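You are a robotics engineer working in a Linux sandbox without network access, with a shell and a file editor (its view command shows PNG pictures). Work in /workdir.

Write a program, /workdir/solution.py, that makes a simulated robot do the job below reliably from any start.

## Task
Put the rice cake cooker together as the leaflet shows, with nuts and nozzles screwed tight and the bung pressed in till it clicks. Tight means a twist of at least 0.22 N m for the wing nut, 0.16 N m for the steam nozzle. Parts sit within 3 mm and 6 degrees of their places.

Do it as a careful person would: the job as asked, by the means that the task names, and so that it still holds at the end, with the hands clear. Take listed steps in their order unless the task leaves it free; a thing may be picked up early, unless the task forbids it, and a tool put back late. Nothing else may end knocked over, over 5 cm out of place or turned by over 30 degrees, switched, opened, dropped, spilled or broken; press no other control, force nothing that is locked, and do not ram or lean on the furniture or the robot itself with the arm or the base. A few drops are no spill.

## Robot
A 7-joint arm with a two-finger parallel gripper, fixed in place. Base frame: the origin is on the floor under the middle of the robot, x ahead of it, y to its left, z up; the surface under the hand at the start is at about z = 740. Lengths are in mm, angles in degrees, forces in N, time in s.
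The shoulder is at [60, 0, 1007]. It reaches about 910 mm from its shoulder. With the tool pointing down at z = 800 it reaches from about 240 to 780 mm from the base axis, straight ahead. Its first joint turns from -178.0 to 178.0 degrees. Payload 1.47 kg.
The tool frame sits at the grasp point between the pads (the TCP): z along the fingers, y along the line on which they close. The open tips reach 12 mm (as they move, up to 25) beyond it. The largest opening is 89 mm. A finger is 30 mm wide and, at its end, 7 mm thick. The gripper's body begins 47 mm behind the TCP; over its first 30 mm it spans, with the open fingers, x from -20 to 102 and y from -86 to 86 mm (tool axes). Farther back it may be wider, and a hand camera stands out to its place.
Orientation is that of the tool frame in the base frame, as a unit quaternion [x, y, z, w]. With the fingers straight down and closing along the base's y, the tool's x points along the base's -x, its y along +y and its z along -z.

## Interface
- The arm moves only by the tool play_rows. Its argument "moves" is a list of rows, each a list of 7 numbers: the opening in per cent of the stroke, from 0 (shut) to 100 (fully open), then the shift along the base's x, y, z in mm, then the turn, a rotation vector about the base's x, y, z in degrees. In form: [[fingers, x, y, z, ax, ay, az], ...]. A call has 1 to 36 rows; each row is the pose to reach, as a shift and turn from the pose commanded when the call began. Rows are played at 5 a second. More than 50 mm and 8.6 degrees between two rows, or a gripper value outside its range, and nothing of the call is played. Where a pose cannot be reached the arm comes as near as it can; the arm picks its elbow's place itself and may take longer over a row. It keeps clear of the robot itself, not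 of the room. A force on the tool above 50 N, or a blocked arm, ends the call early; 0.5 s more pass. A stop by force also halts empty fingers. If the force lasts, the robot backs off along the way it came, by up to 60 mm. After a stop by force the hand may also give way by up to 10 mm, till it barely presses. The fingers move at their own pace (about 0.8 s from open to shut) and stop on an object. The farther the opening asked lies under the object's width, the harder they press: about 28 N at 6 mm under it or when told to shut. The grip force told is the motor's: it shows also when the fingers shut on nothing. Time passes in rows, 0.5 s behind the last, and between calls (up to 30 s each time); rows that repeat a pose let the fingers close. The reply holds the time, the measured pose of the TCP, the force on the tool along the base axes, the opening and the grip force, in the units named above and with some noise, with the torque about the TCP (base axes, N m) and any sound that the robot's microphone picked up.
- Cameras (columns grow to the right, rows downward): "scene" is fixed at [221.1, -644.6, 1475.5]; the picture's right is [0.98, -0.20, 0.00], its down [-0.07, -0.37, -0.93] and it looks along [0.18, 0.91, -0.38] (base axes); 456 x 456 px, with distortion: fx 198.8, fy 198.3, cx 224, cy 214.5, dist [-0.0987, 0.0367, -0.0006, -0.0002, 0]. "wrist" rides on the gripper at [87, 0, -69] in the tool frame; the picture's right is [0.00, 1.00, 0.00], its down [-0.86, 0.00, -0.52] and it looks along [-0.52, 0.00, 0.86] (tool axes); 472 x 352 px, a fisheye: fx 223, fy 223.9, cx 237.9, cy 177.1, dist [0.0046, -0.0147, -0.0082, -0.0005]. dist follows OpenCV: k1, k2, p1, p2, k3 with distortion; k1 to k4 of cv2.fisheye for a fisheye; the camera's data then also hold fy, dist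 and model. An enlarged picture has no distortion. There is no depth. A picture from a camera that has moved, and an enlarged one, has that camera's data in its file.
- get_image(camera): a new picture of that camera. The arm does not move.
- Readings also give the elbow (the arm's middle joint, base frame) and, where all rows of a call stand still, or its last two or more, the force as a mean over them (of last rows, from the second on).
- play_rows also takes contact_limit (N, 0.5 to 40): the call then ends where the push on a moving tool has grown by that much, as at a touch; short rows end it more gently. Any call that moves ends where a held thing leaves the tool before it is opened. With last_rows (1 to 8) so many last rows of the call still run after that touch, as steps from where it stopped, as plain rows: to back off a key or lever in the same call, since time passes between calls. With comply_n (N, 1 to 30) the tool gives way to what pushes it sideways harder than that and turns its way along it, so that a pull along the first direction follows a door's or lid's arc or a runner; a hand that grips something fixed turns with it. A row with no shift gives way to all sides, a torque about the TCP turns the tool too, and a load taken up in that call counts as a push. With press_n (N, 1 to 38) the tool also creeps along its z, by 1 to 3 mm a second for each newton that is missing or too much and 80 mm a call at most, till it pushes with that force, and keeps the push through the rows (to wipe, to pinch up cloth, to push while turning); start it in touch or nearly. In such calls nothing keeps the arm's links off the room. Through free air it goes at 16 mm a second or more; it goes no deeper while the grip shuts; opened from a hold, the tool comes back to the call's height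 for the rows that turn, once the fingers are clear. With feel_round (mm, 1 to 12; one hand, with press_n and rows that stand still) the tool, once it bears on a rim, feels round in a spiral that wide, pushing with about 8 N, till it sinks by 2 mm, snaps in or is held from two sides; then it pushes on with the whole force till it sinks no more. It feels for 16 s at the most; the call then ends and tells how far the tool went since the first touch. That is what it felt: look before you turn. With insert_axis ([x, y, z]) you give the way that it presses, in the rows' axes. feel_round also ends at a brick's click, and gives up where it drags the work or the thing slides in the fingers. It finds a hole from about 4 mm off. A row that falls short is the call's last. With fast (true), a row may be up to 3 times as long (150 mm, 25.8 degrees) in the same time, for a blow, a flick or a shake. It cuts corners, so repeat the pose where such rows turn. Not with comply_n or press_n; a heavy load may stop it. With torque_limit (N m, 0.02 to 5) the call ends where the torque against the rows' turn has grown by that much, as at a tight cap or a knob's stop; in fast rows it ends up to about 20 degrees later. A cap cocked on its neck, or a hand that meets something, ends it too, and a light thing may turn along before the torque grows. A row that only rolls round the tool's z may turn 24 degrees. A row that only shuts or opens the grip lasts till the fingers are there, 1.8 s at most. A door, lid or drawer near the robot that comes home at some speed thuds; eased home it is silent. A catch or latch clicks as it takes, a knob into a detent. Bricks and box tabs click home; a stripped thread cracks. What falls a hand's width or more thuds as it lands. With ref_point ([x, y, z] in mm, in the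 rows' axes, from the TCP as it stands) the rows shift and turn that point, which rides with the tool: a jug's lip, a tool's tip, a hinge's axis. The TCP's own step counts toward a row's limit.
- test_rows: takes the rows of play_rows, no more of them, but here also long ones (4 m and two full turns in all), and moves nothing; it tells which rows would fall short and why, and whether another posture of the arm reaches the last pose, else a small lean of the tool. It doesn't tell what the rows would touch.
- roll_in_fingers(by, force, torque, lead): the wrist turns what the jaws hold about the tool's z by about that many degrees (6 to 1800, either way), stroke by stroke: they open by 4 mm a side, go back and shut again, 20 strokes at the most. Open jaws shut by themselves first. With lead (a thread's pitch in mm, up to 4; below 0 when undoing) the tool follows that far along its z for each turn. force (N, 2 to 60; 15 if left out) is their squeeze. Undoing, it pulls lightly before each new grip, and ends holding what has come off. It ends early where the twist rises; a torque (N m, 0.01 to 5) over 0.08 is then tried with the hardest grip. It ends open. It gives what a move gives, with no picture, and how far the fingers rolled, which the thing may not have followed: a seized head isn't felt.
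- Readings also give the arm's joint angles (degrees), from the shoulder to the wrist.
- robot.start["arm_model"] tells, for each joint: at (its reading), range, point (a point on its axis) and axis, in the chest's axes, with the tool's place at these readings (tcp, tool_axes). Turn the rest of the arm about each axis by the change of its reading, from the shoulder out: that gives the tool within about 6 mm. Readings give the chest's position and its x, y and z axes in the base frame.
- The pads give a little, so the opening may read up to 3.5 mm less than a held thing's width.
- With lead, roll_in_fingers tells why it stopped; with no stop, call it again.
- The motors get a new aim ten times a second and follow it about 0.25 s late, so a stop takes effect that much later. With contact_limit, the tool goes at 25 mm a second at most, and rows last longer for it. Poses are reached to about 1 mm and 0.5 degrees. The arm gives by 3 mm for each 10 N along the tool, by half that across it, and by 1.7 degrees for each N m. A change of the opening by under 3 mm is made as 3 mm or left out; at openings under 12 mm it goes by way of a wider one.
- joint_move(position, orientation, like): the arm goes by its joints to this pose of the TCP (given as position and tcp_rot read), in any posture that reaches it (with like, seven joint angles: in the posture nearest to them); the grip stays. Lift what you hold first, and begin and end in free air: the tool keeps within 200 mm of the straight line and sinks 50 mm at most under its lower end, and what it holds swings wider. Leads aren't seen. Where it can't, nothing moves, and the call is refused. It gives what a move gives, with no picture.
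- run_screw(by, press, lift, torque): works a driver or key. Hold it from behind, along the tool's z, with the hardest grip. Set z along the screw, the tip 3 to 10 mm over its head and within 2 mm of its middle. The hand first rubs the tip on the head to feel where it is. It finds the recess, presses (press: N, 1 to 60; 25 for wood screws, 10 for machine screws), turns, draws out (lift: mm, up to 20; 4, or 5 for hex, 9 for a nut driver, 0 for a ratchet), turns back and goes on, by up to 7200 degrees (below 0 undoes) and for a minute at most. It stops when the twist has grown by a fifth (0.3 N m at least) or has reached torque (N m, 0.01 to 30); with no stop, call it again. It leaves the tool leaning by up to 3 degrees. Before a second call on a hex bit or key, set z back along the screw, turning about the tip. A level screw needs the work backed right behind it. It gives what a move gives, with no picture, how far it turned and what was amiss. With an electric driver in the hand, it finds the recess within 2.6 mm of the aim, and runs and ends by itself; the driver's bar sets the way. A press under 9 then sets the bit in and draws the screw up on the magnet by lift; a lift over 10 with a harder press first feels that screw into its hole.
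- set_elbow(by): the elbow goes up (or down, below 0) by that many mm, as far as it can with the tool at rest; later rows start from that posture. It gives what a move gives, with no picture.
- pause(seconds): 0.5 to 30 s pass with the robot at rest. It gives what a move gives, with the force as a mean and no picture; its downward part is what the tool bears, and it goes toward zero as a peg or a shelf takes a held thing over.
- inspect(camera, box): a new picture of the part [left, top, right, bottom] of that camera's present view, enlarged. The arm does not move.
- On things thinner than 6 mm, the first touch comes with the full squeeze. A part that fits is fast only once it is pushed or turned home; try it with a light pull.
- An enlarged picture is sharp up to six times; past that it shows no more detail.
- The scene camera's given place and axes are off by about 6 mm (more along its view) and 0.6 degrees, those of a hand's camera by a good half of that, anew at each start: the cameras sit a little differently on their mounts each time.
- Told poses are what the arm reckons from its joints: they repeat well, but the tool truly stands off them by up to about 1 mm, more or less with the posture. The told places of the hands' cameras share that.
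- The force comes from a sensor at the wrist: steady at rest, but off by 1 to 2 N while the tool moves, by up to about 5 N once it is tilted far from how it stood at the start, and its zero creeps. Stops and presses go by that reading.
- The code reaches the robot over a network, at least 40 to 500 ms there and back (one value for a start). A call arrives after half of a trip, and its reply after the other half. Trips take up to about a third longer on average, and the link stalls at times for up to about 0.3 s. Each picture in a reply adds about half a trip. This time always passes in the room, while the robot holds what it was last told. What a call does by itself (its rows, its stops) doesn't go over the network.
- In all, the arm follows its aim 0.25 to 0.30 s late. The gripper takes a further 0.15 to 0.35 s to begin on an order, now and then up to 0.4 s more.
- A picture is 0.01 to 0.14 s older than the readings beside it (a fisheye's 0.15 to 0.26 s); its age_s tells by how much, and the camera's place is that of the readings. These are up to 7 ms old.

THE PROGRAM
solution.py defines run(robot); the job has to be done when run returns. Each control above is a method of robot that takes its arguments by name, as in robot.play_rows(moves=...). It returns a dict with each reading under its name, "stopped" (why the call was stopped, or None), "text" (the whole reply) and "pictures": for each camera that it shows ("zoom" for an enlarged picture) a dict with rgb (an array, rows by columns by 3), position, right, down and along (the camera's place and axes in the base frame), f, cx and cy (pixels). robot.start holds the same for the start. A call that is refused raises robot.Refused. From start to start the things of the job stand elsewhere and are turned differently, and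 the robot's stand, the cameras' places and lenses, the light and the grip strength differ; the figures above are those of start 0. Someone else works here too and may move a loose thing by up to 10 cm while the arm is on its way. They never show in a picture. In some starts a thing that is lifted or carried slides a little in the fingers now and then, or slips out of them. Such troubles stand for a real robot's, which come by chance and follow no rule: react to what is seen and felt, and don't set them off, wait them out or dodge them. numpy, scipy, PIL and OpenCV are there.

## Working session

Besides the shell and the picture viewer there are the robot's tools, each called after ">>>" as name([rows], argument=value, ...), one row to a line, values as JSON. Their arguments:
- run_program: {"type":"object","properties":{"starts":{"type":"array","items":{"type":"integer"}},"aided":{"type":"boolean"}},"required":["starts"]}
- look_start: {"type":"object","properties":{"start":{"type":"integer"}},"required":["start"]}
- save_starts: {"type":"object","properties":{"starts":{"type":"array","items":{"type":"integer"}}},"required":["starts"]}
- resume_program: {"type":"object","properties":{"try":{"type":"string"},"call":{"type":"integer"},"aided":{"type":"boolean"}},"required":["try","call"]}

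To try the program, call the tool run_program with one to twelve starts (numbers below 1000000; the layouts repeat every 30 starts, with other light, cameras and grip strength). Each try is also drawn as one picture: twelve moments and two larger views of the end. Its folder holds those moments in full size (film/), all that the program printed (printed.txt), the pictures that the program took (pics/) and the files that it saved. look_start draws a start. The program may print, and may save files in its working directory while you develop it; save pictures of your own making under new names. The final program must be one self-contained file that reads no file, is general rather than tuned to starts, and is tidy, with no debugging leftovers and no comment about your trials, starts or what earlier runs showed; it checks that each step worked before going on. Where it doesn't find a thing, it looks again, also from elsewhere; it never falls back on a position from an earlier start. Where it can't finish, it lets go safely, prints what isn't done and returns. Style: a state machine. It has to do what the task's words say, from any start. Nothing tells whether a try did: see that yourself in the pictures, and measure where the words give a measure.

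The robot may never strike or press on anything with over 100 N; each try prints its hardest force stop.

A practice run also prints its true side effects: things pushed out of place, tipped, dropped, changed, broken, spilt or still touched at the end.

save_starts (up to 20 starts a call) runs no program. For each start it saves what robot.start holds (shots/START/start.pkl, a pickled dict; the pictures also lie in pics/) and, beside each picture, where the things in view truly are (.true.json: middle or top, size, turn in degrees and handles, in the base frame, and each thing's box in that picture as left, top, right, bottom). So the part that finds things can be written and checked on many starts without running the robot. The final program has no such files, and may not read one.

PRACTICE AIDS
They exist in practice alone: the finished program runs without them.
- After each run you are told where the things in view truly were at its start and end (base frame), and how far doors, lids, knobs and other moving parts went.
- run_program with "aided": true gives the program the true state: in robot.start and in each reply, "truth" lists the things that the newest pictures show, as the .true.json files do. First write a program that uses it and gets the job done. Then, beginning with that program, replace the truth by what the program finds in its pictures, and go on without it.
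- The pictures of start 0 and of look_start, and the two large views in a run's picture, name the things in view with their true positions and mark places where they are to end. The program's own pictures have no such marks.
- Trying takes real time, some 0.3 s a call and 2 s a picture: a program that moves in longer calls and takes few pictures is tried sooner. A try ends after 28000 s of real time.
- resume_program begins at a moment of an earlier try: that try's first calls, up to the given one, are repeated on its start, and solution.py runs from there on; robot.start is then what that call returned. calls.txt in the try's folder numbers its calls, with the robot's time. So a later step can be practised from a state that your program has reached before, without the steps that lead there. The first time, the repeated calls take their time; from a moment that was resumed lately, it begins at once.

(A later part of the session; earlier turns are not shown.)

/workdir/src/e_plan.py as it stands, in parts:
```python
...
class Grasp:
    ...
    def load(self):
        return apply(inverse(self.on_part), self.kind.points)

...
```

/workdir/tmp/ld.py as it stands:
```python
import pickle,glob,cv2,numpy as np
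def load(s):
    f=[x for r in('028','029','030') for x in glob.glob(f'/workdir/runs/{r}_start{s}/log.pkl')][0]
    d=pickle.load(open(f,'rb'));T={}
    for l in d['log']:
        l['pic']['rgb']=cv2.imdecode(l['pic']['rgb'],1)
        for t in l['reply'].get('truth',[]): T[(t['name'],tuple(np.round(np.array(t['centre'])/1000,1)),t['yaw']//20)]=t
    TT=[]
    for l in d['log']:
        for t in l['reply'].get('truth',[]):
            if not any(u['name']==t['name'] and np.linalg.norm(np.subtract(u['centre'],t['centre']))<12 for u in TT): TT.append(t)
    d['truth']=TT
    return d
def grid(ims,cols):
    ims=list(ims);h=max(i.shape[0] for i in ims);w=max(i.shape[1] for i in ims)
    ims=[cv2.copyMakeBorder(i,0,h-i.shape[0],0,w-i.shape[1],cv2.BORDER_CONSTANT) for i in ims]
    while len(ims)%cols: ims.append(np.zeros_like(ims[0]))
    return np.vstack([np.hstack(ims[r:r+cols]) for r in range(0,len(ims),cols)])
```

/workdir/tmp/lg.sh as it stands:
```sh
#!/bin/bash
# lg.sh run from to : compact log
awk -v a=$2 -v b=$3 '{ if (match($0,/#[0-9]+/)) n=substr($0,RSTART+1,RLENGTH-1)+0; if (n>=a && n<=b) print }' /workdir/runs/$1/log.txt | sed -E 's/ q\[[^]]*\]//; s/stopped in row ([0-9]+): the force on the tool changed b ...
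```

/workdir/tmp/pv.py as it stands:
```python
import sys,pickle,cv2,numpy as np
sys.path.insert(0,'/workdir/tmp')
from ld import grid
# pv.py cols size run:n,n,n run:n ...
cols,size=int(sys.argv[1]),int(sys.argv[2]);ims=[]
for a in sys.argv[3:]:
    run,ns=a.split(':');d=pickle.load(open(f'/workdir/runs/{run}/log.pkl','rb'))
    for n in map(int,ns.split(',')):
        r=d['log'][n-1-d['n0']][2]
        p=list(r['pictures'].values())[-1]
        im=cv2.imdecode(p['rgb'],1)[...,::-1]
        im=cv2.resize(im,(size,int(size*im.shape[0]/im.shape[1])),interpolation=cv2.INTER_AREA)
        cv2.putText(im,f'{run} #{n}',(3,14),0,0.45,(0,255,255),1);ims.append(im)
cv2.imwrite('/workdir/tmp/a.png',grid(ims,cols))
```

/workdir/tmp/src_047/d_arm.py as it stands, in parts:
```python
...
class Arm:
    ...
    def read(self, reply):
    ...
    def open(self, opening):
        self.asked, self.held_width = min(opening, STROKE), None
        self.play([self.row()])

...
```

>>> run_program(starts=[76,95,96,97,98,99,100,101,102,103,104,105], aided=true)

```text
start 76: the program ran to its end; ended at 774 s after 367 calls; force stops 0; side effects: bumbong nut0 is still touched; picture: runs/049_start76/film.png
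truly, at the start (base frame, mm): cooker drum middle [415.0, 348.0, 800.0], turned -45.0 degrees; splash plate middle [655.0, 256.0, 786.0], turned -46.0 degrees; sealing ring middle [550.0, 87.0, 744.0], turned 46.0 degrees; cooker lid middle [252.0, 640.0, 755.0], turned 46.0 degrees; bamboo tube middle [234.0, 394.0, 795.0], turned -60.0 degrees; bamboo tube middle [97.0, 612.0, 795.0], turned -20.0 degrees; bamboo tube middle [202.0, 463.0, 795.0], turned -73.0 degrees; wing nut middle [247.0, 306.0, 748.0], turned 64.0 degrees; wing nut middle [321.0, 489.0, 748.0], turned 113.0 degrees; steam nozzle middle [313.0, 236.0, 751.0], turned -171.0 degrees; steam nozzle middle [159.0, 547.0, 751.0], turned -85.0 degrees; steam nozzle middle [132.0, 445.0, 751.0], turned 175.0 degrees; filler bung middle [761.0, 208.0, 755.0], turned -117.0 degrees
truly, at the end (base frame, mm): cooker drum middle [415.0, 347.0, 800.0], turned -45.0 degrees; cooker lid middle [418.0, 345.0, 863.0], turned 136.0 degrees; bamboo tube middle [234.0, 394.0, 795.0], turned -60.0 degrees; bamboo tube middle [97.0, 612.0, 795.0], turned -20.0 degrees; bamboo tube middle [202.0, 463.0, 795.0], turned -73.0 degrees; wing nut middle [-8.0, 644.0, 784.0], turned -156.0 degrees; wing nut middle [321.0, 489.0, 748.0], turned 113.0 degrees; steam nozzle middle [313.0, 236.0, 751.0], turned -171.0 degrees; steam nozzle middle [159.0, 547.0, 751.0], turned -85.0 degrees; steam nozzle middle [132.0, 445.0, 751.0], turned 175.0 degrees; filler bung middle [761.0, 208.0, 755.0], turned -117.0 degrees
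Trouble in pick: the sealing ring is not where it was
Trouble in carry: test drop
Trouble in carry: test drop

start 95: the program ran to its end; ended at 600 s after 353 calls; force stops 0; side effects: bumbong nut1 is still touched; picture: runs/049_start95/film.png
truly, at the start (base frame, mm): cooker drum middle [332.0, 412.0, 800.0], turned -45.0 degrees; splash plate middle [567.0, 323.0, 786.0], turned -38.0 degrees; sealing ring middle [444.0, 162.0, 744.0], turned -34.0 degrees; cooker lid middle [227.0, 692.0, 755.0], turned -28.0 degrees; bamboo tube middle [411.0, 566.0, 795.0], turned -137.0 degrees; bamboo tube middle [134.0, 372.0, 795.0], turned 56.0 degrees; bamboo tube middle [88.0, 536.0, 795.0], turned 168.0 degrees; wing nut middle [25.0, 580.0, 748.0], turned -65.0 degrees; wing nut middle [286.0, 219.0, 748.0], turned -13.0 degrees; steam nozzle middle [113.0, 475.0, 751.0], turned -172.0 degrees; steam nozzle middle [204.0, 320.0, 751.0], turned -81.0 degrees; steam nozzle middle [151.0, 516.0, 751.0], turned -167.0 degrees; filler bung middle [677.0, 181.0, 755.0], turned -92.0 degrees
truly, at the end (base frame, mm): cooker drum middle [332.0, 412.0, 800.0], turned -45.0 degrees; cooker lid middle [334.0, 410.0, 863.0], turned -45.0 degrees; bamboo tube middle [411.0, 566.0, 795.0], turned -137.0 degrees; bamboo tube middle [134.0, 372.0, 795.0], turned 56.0 degrees; bamboo tube middle [88.0, 536.0, 795.0], turned 168.0 degrees; wing nut middle [25.0, 580.0, 748.0], turned -65.0 degrees; wing nut middle [512.0, 261.0, 784.0], turned 120.0 degrees; steam nozzle middle [113.0, 475.0, 751.0], turned -172.0 degrees; steam nozzle middle [204.0, 320.0, 751.0], turned -81.0 degrees; steam nozzle middle [151.0, 516.0, 751.0], turned -167.0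 degrees; filler bung middle [677.0, 181.0, 755.0], turned -92.0 degrees; cooker leaflet middle [732.0, 445.0, 873.0], turned -40.0 degrees
Trouble in carry: test drop
Trouble in carry: test drop
Trouble in carry: test drop

start 96: the program ran to its end; ended at 868 s after 524 calls; force stops 0; side effects: bumbong nut1 is still touched; picture: runs/049_start96/film.png
truly, at the start (base frame, mm): cooker drum middle [404.0, 479.0, 800.0], turned -138.0 degrees; splash plate middle [577.0, 325.0, 786.0], turned -134.0 degrees; sealing ring middle [460.0, 184.0, 744.0], turned -45.0 degrees; cooker lid middle [205.0, 749.0, 755.0], turned 168.0 degrees; bamboo tube middle [104.0, 444.0, 795.0], turned 62.0 degrees; bamboo tube middle [93.0, 606.0, 795.0], turned -141.0 degrees; bamboo tube middle [98.0, 536.0, 795.0], turned 15.0 degrees; wing nut middle [21.0, 495.0, 748.0], turned 98.0 degrees; steam nozzle middle [218.0, 409.0, 751.0], turned 177.0 degrees; steam nozzle middle [184.0, 503.0, 751.0], turned -30.0 degrees; steam nozzle middle [319.0, 224.0, 751.0], turned -43.0 degrees; filler bung middle [646.0, 155.0, 755.0], turned -138.0 degrees
truly, at the end (base frame, mm): cooker drum middle [402.0, 462.0, 800.0], turned -127.0 degrees; sealing ring middle [400.0, 458.0, 844.0], turned 26.0 degrees; cooker lid middle [401.0, 459.0, 863.0], turned 53.0 degrees; bamboo tube middle [104.0, 444.0, 795.0], turned 62.0 degrees; bamboo tube middle [93.0, 606.0, 795.0], turned -141.0 degrees; bamboo tube middle [98.0, 536.0, 795.0], turned 15.0 degrees; wing nut middle [21.0, 495.0, 748.0], turned 98.0 degrees; wing nut middle [565.0, 261.0, 784.0], turned 111.0 degrees; steam nozzle middle [218.0, 409.0, 751.0], turned 177.0 degrees; steam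 nozzle middle [184.0, 503.0, 751.0], turned -30.0 degrees; steam nozzle middle [319.0, 224.0, 751.0], turned -43.0 degrees; filler bung middle [646.0, 155.0, 755.0], turned -138.0 degrees; cooker leaflet middle [821.0, 365.0, 873.0], turned -51.0 degrees
Trouble in pick: the splash plate is not where it was
Trouble in carry: test drop
Trouble in insert: the lid does not go onto its seat
Trouble in reseat: the fingers closed to 0 mm
Trouble in reseat: the fingers closed to 0 mm

start 97: the program ran to its end; ended at 375 s after 224 calls; force stops 0; side effects: bumbong nut1 is still touched; picture: runs/049_start97/film.png
truly, at the start (base frame, mm): cooker drum middle [340.0, -348.0, 800.0], turned -134.0 degrees; splash plate middle [236.0, -583.0, 786.0], turned -132.0 degrees; sealing ring middle [66.0, -465.0, 744.0], turned -156.0 degrees; cooker lid middle [663.0, -279.0, 755.0], turned 141.0 degrees; bamboo tube middle [532.0, -82.0, 795.0], turned -41.0 degrees; bamboo tube middle [497.0, 15.0, 795.0], turned -76.0 degrees; bamboo tube middle [550.0, -163.0, 795.0], turned 87.0 degrees; wing nut middle [397.0, -156.0, 748.0], turned 148.0 degrees; wing nut middle [319.0, -161.0, 748.0], turned -143.0 degrees; steam nozzle middle [444.0, -477.0, 751.0], turned 156.0 degrees; steam nozzle middle [463.0, -180.0, 751.0], turned -159.0 degrees; steam nozzle middle [455.0, -105.0, 751.0], turned 70.0 degrees; filler bung middle [215.0, -740.0, 755.0], turned -68.0 degrees
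truly, at the end (base frame, mm): cooker drum middle [339.0, -348.0, 800.0], turned -134.0 degrees; sealing ring middle [336.0, -350.0, 844.0], turned -116.0 degrees; cooker lid middle [337.0, -350.0, 863.0], turned 45.0 degrees; bamboo tube middle [532.0, -82.0, 795.0], turned -41.0 degrees; bamboo tube middle [497.0, 15.0, 795.0], turned -76.0 degrees; bamboo tube middle [550.0, -163.0, 795.0], turned 87.0 degrees; wing nut middle [397.0, -156.0, 748.0], turned 148.0 degrees; wing nut middle [590.0, -266.0, 784.0], turned 58.0 degrees; steam nozzle middle [445.0, -475.0, 751.0], turned 106.0 degrees; steam nozzle middle [463.0, -180.0, 751.0], turned -159.0 degrees; steam nozzle middle [455.0, -105.0, 751.0], turned 70.0 degrees; filler bung middle [215.0, -740.0, 755.0], turned -68.0 degrees
Trouble in carry: test drop

start 98: the program ran to its end; ended at 533 s after 296 calls; force stops 0; side effects: none; picture: runs/049_start98/film.png
truly, at the start (base frame, mm): cooker drum middle [426.0, 399.0, 800.0], turned -55.0 degrees; splash plate middle [619.0, 277.0, 786.0], turned 135.0 degrees; sealing ring middle [606.0, 24.0, 744.0], turned 28.0 degrees; cooker lid middle [296.0, 692.0, 755.0], turned -147.0 degrees; bamboo tube middle [153.0, 440.0, 795.0], turned 142.0 degrees; bamboo tube middle [24.0, 555.0, 795.0], turned 58.0 degrees; bamboo tube middle [117.0, 601.0, 795.0], turned 122.0 degrees; wing nut middle [42.0, 473.0, 748.0], turned 151.0 degrees; wing nut middle [407.0, 170.0, 751.0], turned 18.0 degrees; steam nozzle middle [285.0, 286.0, 751.0], turned -78.0 degrees; steam nozzle middle [186.0, 494.0, 751.0], turned 23.0 degrees; steam nozzle middle [187.0, 351.0, 751.0], turned -163.0 degrees; filler bung middle [535.0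, 157.0, 755.0], turned -53.0 degrees
truly, at the end (base frame, mm): cooker drum middle [426.0, 399.0, 800.0], turned -55.0 degrees; splash plate middle [705.0, 323.0, 777.0], turned 112.0 degrees; sealing ring middle [606.0, 24.0, 744.0], turned 28.0 degrees; cooker lid middle [296.0, 692.0, 755.0], turned -147.0 degrees; bamboo tube middle [153.0, 440.0, 795.0], turned 142.0 degrees; bamboo tube middle [24.0, 555.0, 795.0], turned 58.0 degrees; bamboo tube middle [117.0, 601.0, 795.0], turned 122.0 degrees; wing nut middle [42.0, 473.0, 748.0], turned 151.0 degrees; wing nut middle [407.0, 170.0, 751.0], turned 18.0 degrees; steam nozzle middle [285.0, 286.0, 751.0], turned -78.0 degrees; steam nozzle middle [186.0, 494.0, 751.0], turned 23.0 degrees; steam nozzle middle [187.0, 351.0, 751.0], turned -163.0 degrees; cooker leaflet middle [872.0, 419.0, 873.0], turned -42.0 degrees
Trouble in carry: test drop
Trouble in free_part: the fingers closed to 0 mm
Trouble in free_part: the fingers closed to 0 mm
Trouble in free_part: the fingers closed to 0 mm
Trouble in free_part: the fingers closed to 0 mm

start 99: the program ran to its end; ended at 480 s after 263 calls; force stops 0; side effects: bumbong nut0 is still touched; picture: runs/049_start99/film.png
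truly, at the start (base frame, mm): cooker drum middle [310.0, 464.0, 800.0], turned 137.0 degrees; splash plate middle [566.0, 395.0, 786.0], turned -43.0 degrees; sealing ring middle [455.0, 228.0, 744.0], turned -150.0 degrees; cooker lid middle [173.0, 779.0, 755.0], turned -148.0 degrees; bamboo tube middle [-68.0, 685.0, 795.0], turned 36.0 degrees; bamboo tube middle [26.0, 611.0, 795.0], turned -99.0 degrees; bamboo tube middle [180.0, 567.0, 795.0], turned -138.0 degrees; wing nut middle [26.0, 528.0, 748.0], turned -9.0 degrees; wing nut middle [120.0, 601.0, 748.0], turned 13.0 degrees; steam nozzle middle [53.0, 456.0, 751.0], turned 167.0 degrees; steam nozzle middle [193.0, 351.0, 751.0], turned 80.0 degrees; steam nozzle middle [122.0, 406.0, 751.0], turned 91.0 degrees; filler bung middle [622.0, 173.0, 755.0], turned -96.0 degrees
truly, at the end (base frame, mm): cooker drum middle [310.0, 464.0, 800.0], turned 137.0 degrees; sealing ring middle [307.0, 465.0, 844.0], turned -118.0 degrees; cooker lid middle [307.0, 466.0, 863.0], turned 137.0 degrees; bamboo tube middle [-68.0, 685.0, 795.0], turned 36.0 degrees; bamboo tube middle [26.0, 611.0, 795.0], turned -99.0 degrees; bamboo tube middle [180.0, 567.0, 795.0], turned -138.0 degrees; wing nut middle [441.0, 277.0, 784.0], turned 127.0 degrees; steam nozzle middle [193.0, 351.0, 751.0], turned 80.0 degrees; steam nozzle middle [122.0, 406.0, 751.0], turned 91.0 degrees; filler bung middle [622.0, 173.0, 755.0], turned -96.0 degrees; cooker leaflet middle [792.0, 484.0, 873.0], turned -49.0 degrees
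Trouble in pick: the splash plate is not where it was
Trouble in carry: test drop

start 100: the program ran to its end; ended at 398 s after 221 calls; force stops 0; side effects: bumbong nut1 is still touched; picture: runs/049_start100/film.png
truly, at the start (base frame, mm): cooker drum middle [449.0, 440.0, 800.0], turned -134.0 degrees; splash plate middle [706.0, 323.0, 786.0], turned 67.0 degrees; sealing ring middle [496.0, 133.0, 744.0], turned 129.0 degrees; cooker lid middle [287.0, 715.0, 755.0], turned -22.0 degrees; bamboo tube middle [254.0, 494.0, 795.0], turned -84.0 degrees; bamboo tube middle [82.0, 589.0, 795.0], turned -72.0 degrees; bamboo tube middle [154.0, 592.0, 795.0], turned -129.0 degrees; wing nut middle [120.0, 512.0, 748.0], turned 42.0 degrees; wing nut middle [650.0, 163.0, 748.0], turned 43.0 degrees; steam nozzle middle [205.0, 358.0, 751.0], turned -151.0 degrees; steam nozzle middle [157.0, 442.0, 751.0], turned 98.0 degrees; steam nozzle middle [328.0, 240.0, 751.0], turned -166.0 degrees; filler bung middle [723.0, 110.0, 755.0], turned 67.0 degrees
truly, at the end (base frame, mm): cooker drum middle [449.0, 439.0, 800.0], turned -134.0 degrees; sealing ring middle [447.0, 435.0, 844.0], turned -140.0 degrees; cooker lid middle [447.0, 435.0, 863.0], turned -134.0 degrees; bamboo tube middle [254.0, 494.0, 795.0], turned -84.0 degrees; bamboo tube middle [82.0, 589.0, 795.0], turned -72.0 degrees; bamboo tube middle [154.0, 592.0, 795.0], turned -129.0 degrees; wing nut middle [602.0, 178.0, 784.0], turned 107.0 degrees; steam nozzle middle [205.0, 358.0, 751.0], turned -151.0 degrees; steam nozzle middle [157.0, 442.0, 751.0], turned 98.0 degrees; steam nozzle middle [328.0, 240.0, 751.0], turned -166.0 degrees; filler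 bung middle [723.0, 110.0, 755.0], turned 67.0 degrees; cooker leaflet middle [856.0, 463.0, 873.0], turned -47.0 degrees
Trouble in carry: test drop

start 101: the program ran to its end; ended at 246 s after 159 calls; force stops 0; side effects: bumbong nut0 is still touched; picture: runs/049_start101/film.png
truly, at the start (base frame, mm): cooker drum middle [451.0, 313.0, 800.0], turned -45.0 degrees; splash plate middle [713.0, 227.0, 786.0], turned 45.0 degrees; sealing ring middle [669.0, -23.0, 744.0], turned -29.0 degrees; cooker lid middle [308.0, 605.0, 755.0], turned -119.0 degrees; bamboo tube middle [148.0, 413.0, 795.0], turned -79.0 degrees; bamboo tube middle [238.0, 323.0, 795.0], turned -136.0 degrees; bamboo tube middle [179.0, 502.0, 795.0], turned -64.0 degrees; wing nut middle [472.0, 94.0, 748.0], turned 130.0 degrees; wing nut middle [570.0, 108.0, 748.0], turned -148.0 degrees; steam nozzle middle [627.0, 385.0, 751.0], turned 63.0 degrees; steam nozzle middle [546.0, 163.0, 751.0], turned -102.0 degrees; steam nozzle middle [277.0, 238.0, 751.0], turned -101.0 degrees; filler bung middle [845.0, 93.0, 755.0], turned -67.0 degrees
truly, at the end (base frame, mm): cooker drum middle [451.0, 313.0, 800.0], turned -45.0 degrees; cooker lid middle [452.0, 311.0, 863.0], turned 135.0 degrees; bamboo tube middle [148.0, 413.0, 795.0], turned -79.0 degrees; bamboo tube middle [238.0, 323.0, 795.0], turned -136.0 degrees; bamboo tube middle [179.0, 502.0, 795.0], turned -64.0 degrees; wing nut middle [655.0, 33.0, 783.0], turned 89.0 degrees; wing nut middle [570.0, 108.0, 748.0], turned -148.0 degrees; steam nozzle middle [627.0, 385.0, 751.0], turned 63.0 degrees; steam nozzle middle [546.0, 163.0, 751.0], turned -102.0 degrees; steam nozzle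 middle [277.0, 238.0, 751.0], turned -101.0 degrees; filler bung middle [845.0, 93.0, 755.0], turned -67.0 degrees; cooker leaflet middle [884.0, 383.0, 873.0], turned -44.0 degrees

start 102: the program ran to its end; ended at 991 s after 505 calls; force stops 0; side effects: bumbong nut1 is still touched; picture: runs/049_start102/film.png
truly, at the start (base frame, mm): cooker drum middle [500.0, -73.0, 800.0], turned -88.0 degrees; splash plate middle [603.0, -317.0, 786.0], turned 4.0 degrees; sealing ring middle [393.0, -395.0, 744.0], turned -27.0 degrees; cooker lid middle [518.0, 180.0, 755.0], turned 91.0 degrees; bamboo tube middle [344.0, 203.0, 795.0], turned -28.0 degrees; bamboo tube middle [563.0, 369.0, 795.0], turned 17.0 degrees; bamboo tube middle [405.0, 317.0, 795.0], turned 50.0 degrees; wing nut middle [333.0, 261.0, 748.0], turned -30.0 degrees; wing nut middle [310.0, -193.0, 748.0], turned 96.0 degrees; steam nozzle middle [324.0, 54.0, 751.0], turned 79.0 degrees; steam nozzle middle [358.0, 113.0, 751.0], turned -153.0 degrees; steam nozzle middle [334.0, -57.0, 751.0], turned 18.0 degrees; filler bung middle [671.0, -118.0, 755.0], turned 37.0 degrees
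truly, at the end (base frame, mm): cooker drum middle [500.0, -73.0, 800.0], turned -88.0 degrees; cooker lid middle [499.0, -76.0, 863.0], turned -88.0 degrees; bamboo tube middle [344.0, 203.0, 795.0], turned -28.0 degrees; bamboo tube middle [563.0, 369.0, 795.0], turned 17.0 degrees; bamboo tube middle [405.0, 317.0, 795.0], turned 50.0 degrees; wing nut middle [479.0, -307.0, 784.0], turned 61.0 degrees; steam nozzle middle [324.0, 54.0, 751.0], turned 79.0 degrees; steam nozzle middle [358.0, 113.0, 751.0], turned -153.0 degrees; steam nozzle middle [334.0, -57.0, 751.0], turned 18.0 degrees; filler bung middle [671.0, -118.0, 755.0], turned 37.0 degrees; cooker leaflet middle [808.0, -399.0, 873.0], turned -95.0 degrees
Trouble in carry: the part slipped out of the fingers
Trouble in carry: test drop
Trouble in pick: the part slipped out of the fingers
Trouble in carry: test drop
Trouble in carry: the part slipped out of the fingers

start 103: the program ran to its end; ended at 432 s after 223 calls; force stops 0; side effects: bumbong nut1 is still touched; picture: runs/049_start103/film.png
truly, at the start (base frame, mm): cooker drum middle [380.0, 384.0, 800.0], turned -45.0 degrees; splash plate middle [657.0, 345.0, 786.0], turned -26.0 degrees; sealing ring middle [483.0, 153.0, 744.0], turned -140.0 degrees; cooker lid middle [265.0, 650.0, 755.0], turned 109.0 degrees; bamboo tube middle [136.0, 509.0, 795.0], turned 39.0 degrees; bamboo tube middle [481.0, 515.0, 795.0], turned -126.0 degrees; bamboo tube middle [50.0, 568.0, 795.0], turned 97.0 degrees; wing nut middle [201.0, 328.0, 748.0], turned 50.0 degrees; wing nut middle [621.0, 58.0, 748.0], turned 34.0 degrees; steam nozzle middle [283.0, 214.0, 751.0], turned -91.0 degrees; steam nozzle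 middle [225.0, 266.0, 751.0], turned -111.0 degrees; steam nozzle middle [335.0, 184.0, 751.0], turned -139.0 degrees; filler bung middle [698.0, 204.0, 755.0], turned 80.0 degrees
truly, at the end (base frame, mm): cooker drum middle [380.0, 382.0, 800.0], turned -43.0 degrees; cooker lid middle [382.0, 379.0, 863.0], turned 137.0 degrees; bamboo tube middle [136.0, 509.0, 795.0], turned 39.0 degrees; bamboo tube middle [481.0, 515.0, 795.0], turned -126.0 degrees; bamboo tube middle [50.0, 568.0, 795.0], turned 97.0 degrees; wing nut middle [201.0, 328.0, 748.0], turned 50.0 degrees; wing nut middle [622.0, 86.0, 783.0], turned 102.0 degrees; steam nozzle middle [283.0, 214.0, 751.0], turned -91.0 degrees; steam nozzle middle [225.0, 266.0, 751.0], turned -111.0 degrees; steam nozzle middle [335.0, 184.0, 751.0], turned -139.0 degrees; filler bung middle [698.0, 204.0, 755.0], turned 80.0 degrees; cooker leaflet middle [809.0, 491.0, 873.0], turned -46.0 degrees
Trouble in carry: test drop

start 104: the program ran to its end; ended at 372 s after 226 calls; force stops 0; side effects: bumbong nut0 is still touched; picture: runs/049_start104/film.png
truly, at the start (base frame, mm): cooker drum middle [398.0, 489.0, 800.0], turned -48.0 degrees; splash plate middle [667.0, 407.0, 786.0], turned 98.0 degrees; sealing ring middle [541.0, 198.0, 744.0], turned -3.0 degrees; cooker lid middle [275.0, 699.0, 755.0], turned -42.0 degrees; bamboo tube middle [29.0, 620.0, 795.0], turned 9.0 degrees; bamboo tube middle [14.0, 719.0, 795.0], turned 63.0 degrees; bamboo tube middle [119.0, 588.0, 795.0], turned -78.0 degrees; wing nut middle [195.0, 471.0, 748.0], turned 44.0 degrees; wing nut middle [370.0, 296.0, 748.0], turned 148.0 degrees; steam nozzle middle [148.0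, 534.0, 751.0], turned 23.0 degrees; steam nozzle middle [306.0, 371.0, 751.0], turned -179.0 degrees; steam nozzle middle [212.0, 413.0, 751.0], turned 111.0 degrees; filler bung middle [701.0, 257.0, 755.0], turned -19.0 degrees
truly, at the end (base frame, mm): cooker drum middle [398.0, 489.0, 800.0], turned -48.0 degrees; cooker lid middle [401.0, 487.0, 863.0], turned -48.0 degrees; bamboo tube middle [29.0, 620.0, 795.0], turned 9.0 degrees; bamboo tube middle [14.0, 719.0, 795.0], turned 63.0 degrees; bamboo tube middle [119.0, 588.0, 795.0], turned -78.0 degrees; wing nut middle [551.0, 288.0, 784.0], turned 114.0 degrees; wing nut middle [370.0, 296.0, 748.0], turned 148.0 degrees; steam nozzle middle [148.0, 534.0, 751.0], turned 23.0 degrees; steam nozzle middle [306.0, 371.0, 751.0], turned -179.0 degrees; steam nozzle middle [212.0, 413.0, 751.0], turned 111.0 degrees; filler bung middle [701.0, 257.0, 755.0], turned -19.0 degrees; cooker leaflet middle [851.0, 548.0, 873.0], turned -45.0 degrees
Trouble in carry: test drop

start 105: the program ran to its end; ended at 412 s after 252 calls; force stops 0; side effects: bumbong nut0 is still touched; picture: runs/049_start105/film.png
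truly, at the start (base frame, mm): cooker drum middle [490.0, 103.0, 800.0], turned -90.0 degrees; splash plate middle [609.0, -181.0, 786.0], turned 26.0 degrees; sealing ring middle [378.0, -210.0, 744.0], turned -152.0 degrees; cooker lid middle [549.0, 404.0, 755.0], turned 86.0 degrees; bamboo tube middle [357.0, 332.0, 795.0], turned -136.0 degrees; bamboo tube middle [340.0, 405.0, 795.0], turned 129.0 degrees; bamboo tube middle [407.0, 539.0, 795.0], turned 118.0 degrees; wing nut middle [327.0, 270.0, 748.0], turned 30.0 degrees; wing nut middle [320.0, 139.0, 748.0], turned -9.0 degrees; steam nozzle middle [672.0, 80.0, 751.0], turned -79.0 degrees; steam nozzle middle [336.0, -10.0, 751.0], turned -117.0 degrees; steam nozzle middle [398.0, 270.0, 751.0], turned 34.0 degrees; filler bung middle [642.0, -336.0, 755.0], turned 153.0 degrees
truly, at the end (base frame, mm): cooker drum middle [490.0, 103.0, 800.0], turned -90.0 degrees; sealing ring middle [490.0, 100.0, 844.0], turned -105.0 degrees; cooker lid middle [490.0, 100.0, 863.0], turned 90.0 degrees; bamboo tube middle [357.0, 332.0, 795.0], turned -136.0 degrees; bamboo tube middle [340.0, 405.0, 795.0], turned 129.0 degrees; bamboo tube middle [407.0, 539.0, 795.0], turned 118.0 degrees; wing nut middle [570.0, -193.0, 784.0], turned 52.0 degrees; wing nut middle [320.0, 139.0, 748.0], turned -9.0 degrees; steam nozzle middle [672.0, 80.0, 751.0], turned -79.0 degrees; steam nozzle middle [336.0, -10.0, 751.0], turned -117.0 degrees; steam nozzle middle [398.0, 270.0, 751.0], turned 34.0 degrees; filler bung middle [642.0, -336.0, 755.0], turned 153.0 degrees; cooker leaflet middle [836.0, -196.0, 873.0], turned -83.0 degrees
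Trouble in carry: test drop
```

```bash
cd /workdir; for s in 76 95 96 97 98 99 100 102 103 104 105; do echo "--- $s"; grep -h "!! DROP\|FALLEN\|!! TROUBLE\|free_part\|push_cooker\|reseat seat" runs/049_start$s/log.txt | grep -v "test drop" | sed -E 's/ +/ /g; s/, /,/g; s/\.0([],])/\1/g' | cut -c1-130; done
```

```text
--- 76
!! TROUBLE pick the sealing ring is not where it was
!! DROP 124 sealing ring from [100,9,154]
 FALLEN #165 sealing ring 7pic 0.87 at [477,297,814] err[-0.4,-0.7,-0.5] yaw tilt 57/58
== #180 t364.0 free_part seat sealing ring 
!! DROP 215 lid from [-116,69,181]
 FALLEN #259 lid 7pic 0.65 at [387,490,810] err[0.6,0.2,-0.3] yaw-5.1 tilt 43/44
== #292 t619.4 free_part seat lid 
--- 95
!! DROP 56 splash plate from [36,28,205]
 FALLEN #100 splash plate 7pic 0.74 at [381,404,890] err[0.6,0,-1.1] yaw tilt 0/0
== #118 t193.7 free_part seat splash plate 
!! DROP 151 sealing ring from [63,-7,159]
 FALLEN #192 sealing ring 7pic 0.85 at [387,360,815] err[0.2,1.2,-0.8] yaw tilt 61/61
== #207 t339.6 free_part seat sealing ring 
!! DROP 242 lid from [-44,44,213]
 FALLEN #286 lid 7pic 0.62 at [332,477,868] err[0.7,0.2,0.1] yaw4.5 tilt 7/7
== #301 t516.2 free_part seat lid 
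--- 96
!! TROUBLE pick the splash plate is not where it was
!! DROP 154 lid from [-53,-137,180]
 FALLEN #195 lid 7pic 0.86 at [324,636,755] err[-1.5,0.3,0.3] yaw0.5 tilt 0/0
== #210 t375.2 free_part seat lid 
!! TROUBLE insert the lid does not go onto its seat
== #345 t561.0 reseat seat splash plate 
!! TROUBLE reseat the fingers closed to 0 mm
== #389 t640.2 reseat seat splash plate 
== #409 t675.5 reseat seat splash plate 
!! TROUBLE reseat the fingers closed to 0 mm
--- 97
!! DROP 109 lid from [-64,81,200]
 FALLEN #153 lid 7pic 0.75 at [495,-346,809] err[-0.1,-0.6,0.6] yaw-15.4 tilt 40/40
== #168 t287.8 free_part seat lid 
--- 98
!! DROP 55 splash plate from [132,69,184]
 FALLEN #98 splash plate 7pic 0.47 at [685,318,797] err[-20.5,-5.1,20.3] yaw tilt 46/134
== #113 t196.9 free_part seat splash plate 
!! TROUBLE free_part the fingers closed to 0 mm
 FALLEN #157 splash plate 7pic 0.48 at [685,318,797] err[-20.4,-4.9,20.2] yaw tilt 46/134
== #172 t304.6 free_part seat splash plate 
!! TROUBLE free_part the fingers closed to 0 mm
 FALLEN #219 splash plate 7pic 0.49 at [685,318,797] err[-20.4,-4.8,20] yaw tilt 46/134
== #234 t418.4 free_part seat splash plate 
!! TROUBLE free_part the fingers closed to 0 mm
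 FALLEN #278 splash plate 7pic 0.49 at [685,318,797] err[-20.4,-4.6,20.1] yaw tilt 46/134
== #293 t525.9 free_part seat splash plate 
!! TROUBLE free_part the fingers closed to 0 mm
--- 99
!! TROUBLE pick the splash plate is not where it was
!! DROP 153 lid from [30,-22,211]
 FALLEN #194 lid 7pic 0.83 at [296,503,869] err[-0.5,0.3,0] yaw0.0 tilt 4/4
== #209 t384.8 free_part seat lid 
--- 100
!! DROP 112 lid from [-76,-131,177]
 FALLEN #156 lid 7pic 0.88 at [397,598,756] err[0.5,-0.4,0.9] yaw-0.0 tilt 0/0
== #171 t313.3 free_part seat lid 
--- 102
!! TROUBLE carry the part slipped out of the fingers
 FALLEN #105 splash plate 7pic 0.80 at [608,-318,786] err[0.7,-0.3,0.4] yaw tilt 0/0
!! DROP 158 sealing ring from [65,-1,185]
 FALLEN #202 sealing ring 7pic 0.84 at [492,-145,817] err[-0.2,-0.3,-0.1] yaw tilt 62/63
== #217 t397.4 free_part seat sealing ring 
!! TROUBLE pick the part slipped out of the fingers
 FALLEN #295 lid 7pic 0.85 at [519,180,756] err[0.1,-0.4,0.9] yaw0.1 tilt 0/0
!! DROP 322 lid from [-99,28,163]
 FALLEN #370 lid 7pic 0.86 at [591,72,756] err[0.2,-0.1,0.8] yaw-0.1 tilt 0/0
== #385 t747.6 free_part seat lid 
!! TROUBLE carry the part slipped out of the fingers
 FALLEN #438 lid 7pic 0.87 at [607,91,756] err[-0.1,0.4,0.9] yaw0.4 tilt 0/0
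== #453 t895.3 free_part seat lid 
--- 103
!! DROP 110 lid from [-130,86,170]
 FALLEN #154 lid 7pic 0.86 at [342,550,756] err[-0.9,0.6,1.1] yaw0.3 tilt 0/0
== #169 t331.3 free_part seat lid 
--- 104
!! DROP 82 sealing ring from [20,2,200]
 FALLEN #126 sealing ring 7pic 0.90 at [424,463,845] err[-0.2,-1.2,-0.4] yaw tilt 6/7
== #141 t236.4 free_part seat sealing ring 
--- 105
!! DROP 63 splash plate from [140,90,186]
 FALLEN #110 splash plate 7pic 0.82 at [574,-58,785] err[0.1,-0.4,-0.5] yaw tilt 0/0
== #125 t205.2 free_part seat splash plate 
```

```bash
cd /workdir; tmp/lg.sh 049_start96 196 420 200 | grep -v "join\|{cl4}\|== .*insert" | awk 'NR<34 || /FIT|SEATED|==|!!|FOOT/' | cut -c1-190 | head -90; python3 - <<'E'
import pickle
for s in (96,98):
    d=pickle.load(open(f'/workdir/runs/049_start{s}/log.pkl','rb')); print(s,[n for n,(nm,kw,r) in enumerate(d['log'],1) if nm=='inspect' and (190<n<240 or 335<n<346 if s==96 else 70<n<114)])
E
```

```text
 #196 t343.1 play 1 [22.5,0,0,0,0,0,0] p[458.8,575.9,1062.9] w20.0 F[0.29,0.05,-0.8] M0.03 
 FIT #208 drumx3 6pic spr0 share 0.94 hits 1743 moved [0.7,-3.6,0] [0,0,2.4] before err[-1.5,3,0] yaw-2.6 tilt 0/0 after err[-0.8,-0.5,0] yaw-0.2 tilt 0/0
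 FIT #208 drumx3 6pic spr0 share 0.67 hits 1240 moved [0.1,-0.4,0] [0,0,0.3] before err[-0.8,-0.5,0] yaw-0.2 tilt 0/0 after err[-0.7,-0.9,0] yaw0.1 tilt 0/0
== #208 t358.6 take_stock seat lid 
 LOOSE #208 tube[102,442]t0 tube[92,606]t0 tube[96,535]t0 zzle[216,406]t102 zzle[184,502]t102 zzle[319,222]t102 bung[646,155]t0 nut[21,495]t90 nut[717,170]t90 | doubt
== #208 t358.6 look_closer seat lid 
== #208 t358.6 choose seat lid 
== #208 t358.6 pick seat lid lid tilt 0 at [324,636,755] r689 lean 0 seat
 #209 t372.0 play 1 [45,0,0,0,0,0,0] p[348.8,452.9,1015.5] w40.0 F[0.41,0.32,-0.3] M0.02 
== #210 t375.2 free_part seat lid 
 #211 t376.3 play 2 [45,0,0.1,-45,0,0,0] p[323.9,636.6,822.4] w40.0 F[0.5,0.5,0.1] M0.01 
 #212 t380.1 play 16 [45,0,0.1,-45,0,0,0] {cl3} p[323.5,636,777.2] w40.0 F[0.2,0.4,-0.1] M0.02 
 #213 t381.8 play 2 [0,0,0,0,0,0,0] p[323.8,635.9,777.5] w21.6 F[0.42,0.25,-0.01] M0.07 
 #214 t383.9 play 7 [0,0,0,30,0,0,0] {cl12} p[323.4,636.7,807] w21.6 F[0.2,0.5,-4.2] M0.02 
== #214 t383.9 carry seat lid 
 #215 t389.0 play 20 [0,84,-155.8,200.6,-0.1,0,-42.4] p[407.1,480.6,1008.4] w21.6 F[0.1,0.2,-3.8] M0.02 
 #216 t390.3 play 3 [0,-5.6,-7.7,-66.9,0,0,0] p[402,473.1,941.6] w21.6 F[0.3,0.3,-3.5] M0.02 
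 HELD #218 lid share 0.36 slid [0,1.1,2.2] [1.4,4.6,-0.5] before err[-1.2,-1,3.1] yaw1.3 tilt 0/20 after err[-0.2,-1.3,0.9] yaw1.9 tilt 5/20
 #219 t393.1 play 1 [0,0,0,0,0,0,0] p[401.7,473,941] w21.6 F[0.23,0.4,-4.15] M0.01 
 FOOT #220 lid 24.2
 #221 t396.5 play 1 [0,0,0,-5.2,0,0,0] p[402.2,472.9,905.3] w21.6 F[1.5,1.1,-1.5] M0.0 
 HELD #223 lid share 0.88 slid [-0.6,-0.2,3.2] [0.5,12.5,1.4] before err[-0.8,-0.1,3.2] yaw2.2 tilt 0/13 after err[-0.8,0.3,0.2] yaw1.0 tilt 13/13
 #224 t399.7 play 2 [0,2.9,4.2,2.5,-10.5,6.8,1.4] p[404.4,477,905.8] w21.6 F[0.2,0.4,-3.8] M0.02 
 #226 t402.5 play 12 [0,0,0,-23,0,0,0] {cl3} p[405,477.3,897.8] w21.6 F[0.2,0.1,-3.5] M0.01 TOUCH r7 
 FOOT #226 lid 10.4
 #227 t403.4 play 1 [0,0,0,8.6,0,0,0] p[404.6,477.2,906.4] w21.6 F[-0.1,0,-4] M0.02 
 HELD #229 lid share 0.91 slid [0.2,0,0] [-0.7,-1.2,0.2] before err[-0.4,-0.1,0.8] yaw-0.1 tilt 0/1 after err[-0.3,-0.1,0.8] yaw-0.1 tilt 1/1
 #230 t406.3 play 1 [0,0.8,-0.6,0.1,1.4,-0.1,0] p[405.4,476.6,906.4] w21.6 F[-0.3,0.4,-3.9] M0.02 
 #232 t409.3 play 12 [0,0,0,-23,0,0,0] {cl3} p[405.9,476.6,898.2] w21.6 F[0.2,0.3,-3.5] M0.03 TOUCH r7 
 FOOT #232 lid 10.7
 #233 t410.3 play 1 [0,0,0,8.3,0,0,0] p[405.4,476.6,906.8] w21.6 F[0.3,0.4,-3.6] M0.01 
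 HELD #235 lid share 0.89 slid [0.1,0.3,-0.1] [-0.5,-1,0.1] before err[-0.3,-0.1,0.4] yaw0.3 tilt 0/1 after err[0,-0.3,0.6] yaw0.3 tilt 1/1
 #236 t413.2 play 1 [0,-1,0.7,0,1.1,-0.1,0] p[404.7,477.5,907.6] w21.6 F[0.3,0.2,-3.9] M0.02 
 FOOT #238 lid 11.0
 FOOT #244 lid 10.8
 FOOT #250 lid 10.8
 FOOT #256 lid 10.7
 FOOT #262 lid 12.1
 FOOT #268 lid 10.9
 FOOT #274 lid 11.0
 FOOT #280 lid 11.3
 FOOT #286 lid 11.6
 FOOT #292 lid 11.2
 FOOT #298 lid 11.6
!! TROUBLE insert the lid does not go onto its seat
== #299 t483.6 recover seat lid 
== #305 t495.0 survey seat lid 
== #324 t515.7 find_cooker seat lid 
 FIT #338 drumx3 6pic spr0 share 0.94 hits 1752 moved [1.5,2.7,0] [0,0,-2] before err[-2.2,-3.4,0] yaw2.1 tilt 0/0 after err[-0.5,-0.8,0] yaw0.2 tilt 0/0
 FIT #338 drumx3 6pic spr0 share 0.64 hits 1195 moved [0,-0.4,0] [0,0,0.3] before err[-0.5,-0.8,0] yaw0.2 tilt 0/0 after err[-0.6,-1.2,0] yaw0.4 tilt 0/0
== #338 t538.8 take_stock seat lid 
== #338 t538.8 look_closer seat lid 
== #338 t538.8 choose seat lid 
== #338 t538.8 check seat splash plate 
 FIT #345 drumx3 2pic spr0 share 0.65 hits 353 moved [0.4,0.7,0] [0,0,-0.2] before err[-0.6,-1.2,0] yaw0.4 tilt 0/0 after err[-0.2,-0.5,0] yaw0.2 tilt 0/0
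 SEATED #345 splash plate 0.41 off [-0.9,0.5,19.8] tilt 1.7 nominal err[-0.1,-1,0] yaw tilt 0/0
== #345 t561.0 reseat seat splash plate 
!! TROUBLE reseat the fingers closed to 0 mm
== #350 t572.6 recover seat splash plate 
== #352 t576.2 survey seat splash plate 
== #368 t594.9 find_cooker seat splash plate 
 FIT #382 drumx3 6pic spr0 share 0.96 hits 1789 moved [-0.4,-0.3,0] [0,0,0] before err[-0.2,-0.5,0] yaw0.2 tilt 0/0 after err[-0.6,-0.8,0] yaw0.2 tilt 0/0
 FIT #382 drumx3 6pic spr0 share 0.65 hits 1212 moved [0,-0.5,0] [0,0,0.2] before err[-0.6,-0.8,0] yaw0.2 tilt 0/0 after err[-0.6,-1.2,0] yaw0.4 tilt 0/0
== #382 t618.3 take_stock seat splash plate 
== #382 t618.3 look_closer seat splash plate 
== #382 t618.3 choose seat splash plate 
== #382 t618.3 check seat splash plate 
 FIT #389 drumx3 2pic spr0 share 0.63 hits 345 moved [0.5,0.8,0] [0,0,-0.2] before err[-0.6,-1.2,0] yaw0.4 tilt 0/0 after err[-0.1,-0.4,0] yaw0.2 tilt 0/0
 SEATED #389 splash plate 0.43 off [-2,0,14.4] tilt 0.8 nominal err[-2.1,0,0] yaw tilt 0/0
== #389 t640.2 reseat seat splash plate 
 FOOT #400 splash plate 0.7
== #400 t665.0 release seat splash plate 
== #402 t667.6 check seat splash plate 
 FIT #409 drumx3 2pic spr0 share 0.65 hits 352 moved [-0.5,0.1,0] [0,0,-0.1] before err[-0.1,-0.4,0] yaw0.2 tilt 0/0 after err[-0.6,-0.3,0] yaw0.1 tilt 0/0
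 SEATED #409 splash plate 0.41 off [0,-0.4,14.4] tilt 4.2 nominal err[-1.6,0.1,0] yaw tilt 0/0
== #409 t675.5 reseat seat splash plate 
!! TROUBLE reseat the fingers closed to 0 mm
== #414 t686.4 recover seat splash plate 
== #416 t690.0 survey seat splash plate 
96 [192, 195, 199, 202, 205, 208, 218, 223, 229, 235, 338, 342, 345]
98 [73, 76, 80, 83, 86, 89, 92, 95, 98, 102, 105, 108, 111]
```

```bash
cd /workdir; python3 tmp/pv.py 4 380 049_start96:218,223,229,345 049_start98:80,83,89,95; tmp/lg.sh 049_start96 346 420 170 | grep "play" | head -30
```

```text
 #346 t564.1 play 1 [49.5,0,0,0,0,0,0] p[431.3,454.6,972.5] w44.4 F[0.15,-0.01,-0.25] M0.02 
 #348 t567.8 play 2 [49.5,-0.8,0,-25,0,0,0] p[401.9,459.4,896.7] w44.4 F[0.4,-0.1,-0.2] M0.03 
 #349 t571.0 play 12 [49.5,-1.1,-0.1,-35,0,0,0] {cl3} p[400.9,459.5,861.1] w44.4 F[0.3,0,-0.2] M0.02 
 #350 t572.6 play 2 [0,0,0,0,0,0,0] p[401.1,459.4,862] w0.0 F[0.52,0.1,0.54] M0.02 
 #351 t574.1 play 1 [49.5,0,0,0,0,0,0] p[400.1,459.5,861.5] w44.0 F[0.2,0.15,0.8] M0.02 
 #352 t576.2 play 7 [49.5,3.8,0.2,123.9,0,0,0] p[404.2,459.2,985.4] w44.0 F[0.5,0,-0.3] M0.03 
 #353 t578.1 play 1 [100,0,0,0,0,0,0] p[404.2,459.2,985.4] w88.8 F[0.39,-0.01,-0.24] M0.03 
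 #369 t600.3 play 1 [22.5,0,0,0,0,0,0] p[404,-241.3,1125.3] w19.6 F[-0.07,-0.68,0.19] M0.06 
 #383 t633.0 play 1 [22.5,0,0,0,0,0,0] p[346.6,435.8,1015.7] w19.6 F[0.14,-0.09,-0.23] M0.02 
 #390 t643.4 play 1 [49.5,0,0,0,0,0,0] p[431.2,454.9,972.4] w43.6 F[0.11,-0.11,-0.06] M0.02 
 #392 t646.8 play 2 [49.5,0.1,-0.4,-25,0,0,0] p[397.6,460.2,891.1] w43.6 F[0.3,-0.2,0] M0.03 
 #393 t649.9 play 12 [49.5,0.1,-0.5,-35,0,0,0] {cl3} p[397,459.9,856.5] w43.6 F[0.2,-0.1,-0.1] M0.02 
 #394 t651.6 play 2 [0,0,0,0,0,0,0] p[397.5,459.6,856.7] w20.0 F[0.73,-0.39,0.02] M0.02 
 #395 t653.7 play 7 [0,-0.5,1.8,124,0,0,0] p[396.7,461.3,980.8] w20.0 F[0.1,0.1,-2.1] M0.01 
 #398 t656.2 play 1 [0,2.4,-4.1,0,0.8,0.1,0] p[399.4,457.1,980.2] w20.0 F[-0.1,0.3,-1.9] M0.03 
 #399 t657.1 play 1 [0,0,0,-2.4,0,0,0] {cl4} p[399.3,457.4,977.5] w20.0 F[0.1,0,-1.7] M0.02 
 #400 t665.0 play 36 [0,0,0,-129,0,0,0] {cl3} p[399.8,457.9,856.8] w20.0 F[-0.4,-0.4,0.4] M0.04 TOUCH r36 
 #401 t666.3 play 1 [49.5,0,0,0,0,0,0] p[399.3,457.1,856.6] w44.0 F[0.07,0.01,-0.08] M0.02 
 #402 t667.6 play 3 [49.5,0,0,60,0,0,0] p[399.6,457.4,917] w44.0 F[-0.1,0,0.1] M0.02 
 #403 t669.1 play 1 [22.5,0,0,0,0,0,0] p[399.6,457.3,916.7] w20.0 F[-0.03,-0.04,-0.14] M0.02 
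 #410 t678.4 play 1 [49.5,0,0,0,0,0,0] p[432,455.8,972.9] w44.0 F[-0.14,-0.03,-0.01] M0.01 
 #412 t681.6 play 2 [49.5,1.8,-0.4,-24.9,0,0,0] p[391.3,458.6,905.7] w44.0 F[-0.1,0.1,0.2] M0.02 
 #413 t684.7 play 12 [49.5,2.6,-0.6,-34.9,0,0,0] {cl3} p[394.1,458.1,870.3] w44.0 F[0,-0.1,0] M0.02 
 #414 t686.4 play 2 [0,0,0,0,0,0,0] p[394.1,458.2,870.8] w0.0 F[0.04,-0.06,0.07] M0.02 
 #415 t687.9 play 1 [49.5,0,0,0,0,0,0] p[394.1,458.2,870.8] w44.0 F[0.06,-0.03,0.04] M0.02 
 #416 t690.0 play 7 [49.5,-9.1,2.1,123.6,0,0,0] p[385.4,460.5,994.2] w44.0 F[-0.2,-0.2,-0.5] M0.01 
 #417 t691.6 play 1 [100,0,0,0,0,0,0] p[385.5,460.4,994] w88.8 F[0,-0.02,-0.15] M0.02 
```

View /workdir/tmp/a.png

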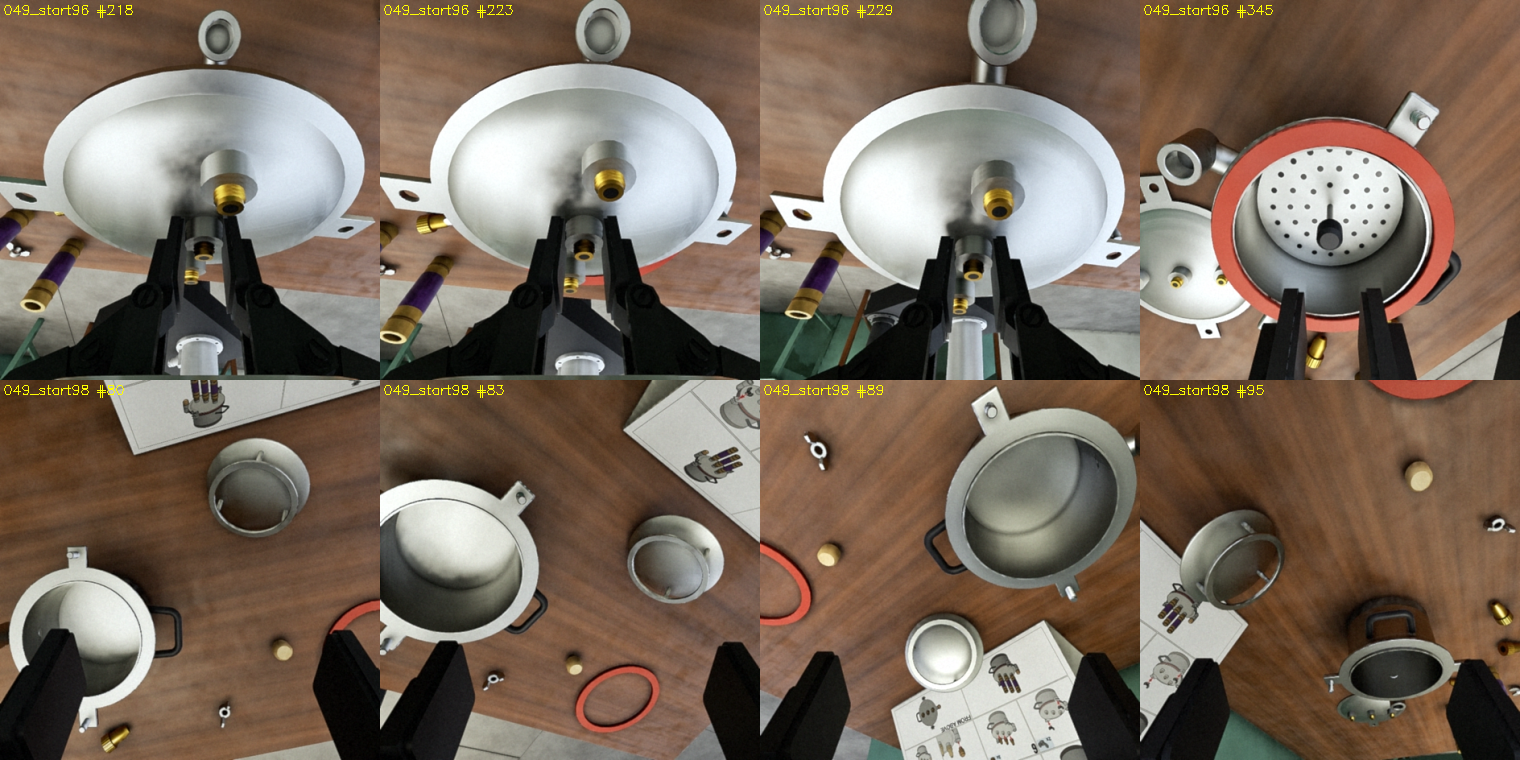

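```bash
cd /workdir; python3 - <<'E'
import pickle,glob,re,collections,numpy as np
d=pickle.load(open('runs/049_start96/log.pkl','rb'))
for n in (208,218,223,229,298,338):
    print(n,[(u['name'][-4:],u['centre'],u['yaw'],u['tilt']) for u in d['log'][n-1][2].get('truth') or [] if u['name'] in('cooker drum','cooker lid')])
S=collections.defaultdict(list); big=[]
for f in glob.glob('runs/04[79]_*/log.txt'):
    for k,s,rest in re.findall(r'HELD #\d+ (.*) share (\S+) slid (.*) before',open(f).read()):
        S[k].append(float(s)); v=[float(x) for x in re.findall(r'-?[\d.]+',rest)]
        if max(abs(x) for x in v[3:])>4 or abs(v[2])>5: big.append((f[5:17],k[-4:],v))
for k,v in S.items(): print(k,len(v),np.sort(v)[:8])
for b in big: print(b)
n=0;c=collections.Counter()
for f in glob.glob('runs/0[34]*_*/log.txt'):
    t=open(f).read()
    if 'seat bamboo' not in t or '== #0' not in t: continue
    n+=1; k=None
    for l in t.split('\n'):
        m=re.match(r'== #\d+ \S+ pick seat .*?(splash plate|sealing ring|lid|wing nut|steam nozzle|bung|bamboo tube) tilt',l)
        if m: k=m.group(1)
        if 'slipped' in l and l.startswith('!!'): c[k]+=1
print(n,c)
E
```

```text
208 [('drum', [405.0, 476.0, 800.0], -135.0, 0), (' lid', [325.0, 636.0, 755.0], 87.0, 0)]
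218 [('drum', [402.0, 462.0, 800.0], -127.0, 0), (' lid', [403.0, 474.0, 916.0], 44.0, 20)]
223 [('drum', [402.0, 462.0, 800.0], -127.0, 0), (' lid', [403.0, 473.0, 880.0], 43.0, 13)]
229 [('drum', [402.0, 462.0, 800.0], -127.0, 0), (' lid', [402.0, 473.0, 881.0], 45.0, 1)]
298 [('drum', [402.0, 462.0, 800.0], -127.0, 0), (' lid', [404.0, 471.0, 874.0], 45.0, 0)]
338 [('drum', [402.0, 462.0, 800.0], -127.0, 0), (' lid', [324.0, 637.0, 755.0], 87.0, 0)]
splash plate 24 [0.7  0.79 0.8  0.81 0.81 0.82 0.82 0.83]
sealing ring 29 [0.86 0.91 0.91 0.97 0.97 0.98 0.98 1.  ]
lid 95 [0.36 0.82 0.88 0.88 0.88 0.89 0.89 0.89]
bamboo tube 33 [0.77 0.88 0.89 0.89 0.91 0.91 0.91 0.92]
('047_start76/', 'lid', [0.9, 0.2, 1.3, 0.3, 0.2, -4.5])
('049_start95/', 'lid', [0.1, 0.2, -0.9, -0.1, -0.1, 4.9])
('047_start77/', 'tube', [0.3, -0.6, 27.2, 0.6, 0.7, -0.0])
('049_start96/', 'lid', [0.0, 1.1, 2.2, 1.4, 4.6, -0.5])
('049_start96/', 'lid', [-0.6, -0.2, 3.2, 0.5, 12.5, 1.4])
('049_start96/', 'late', [1.6, -0.6, 14.0, 0.1, -0.1, -0.0])
37 Counter({'steam nozzle': 16, 'wing nut': 16, 'bamboo tube': 3, 'bung': 3, 'sealing ring': 1})
```

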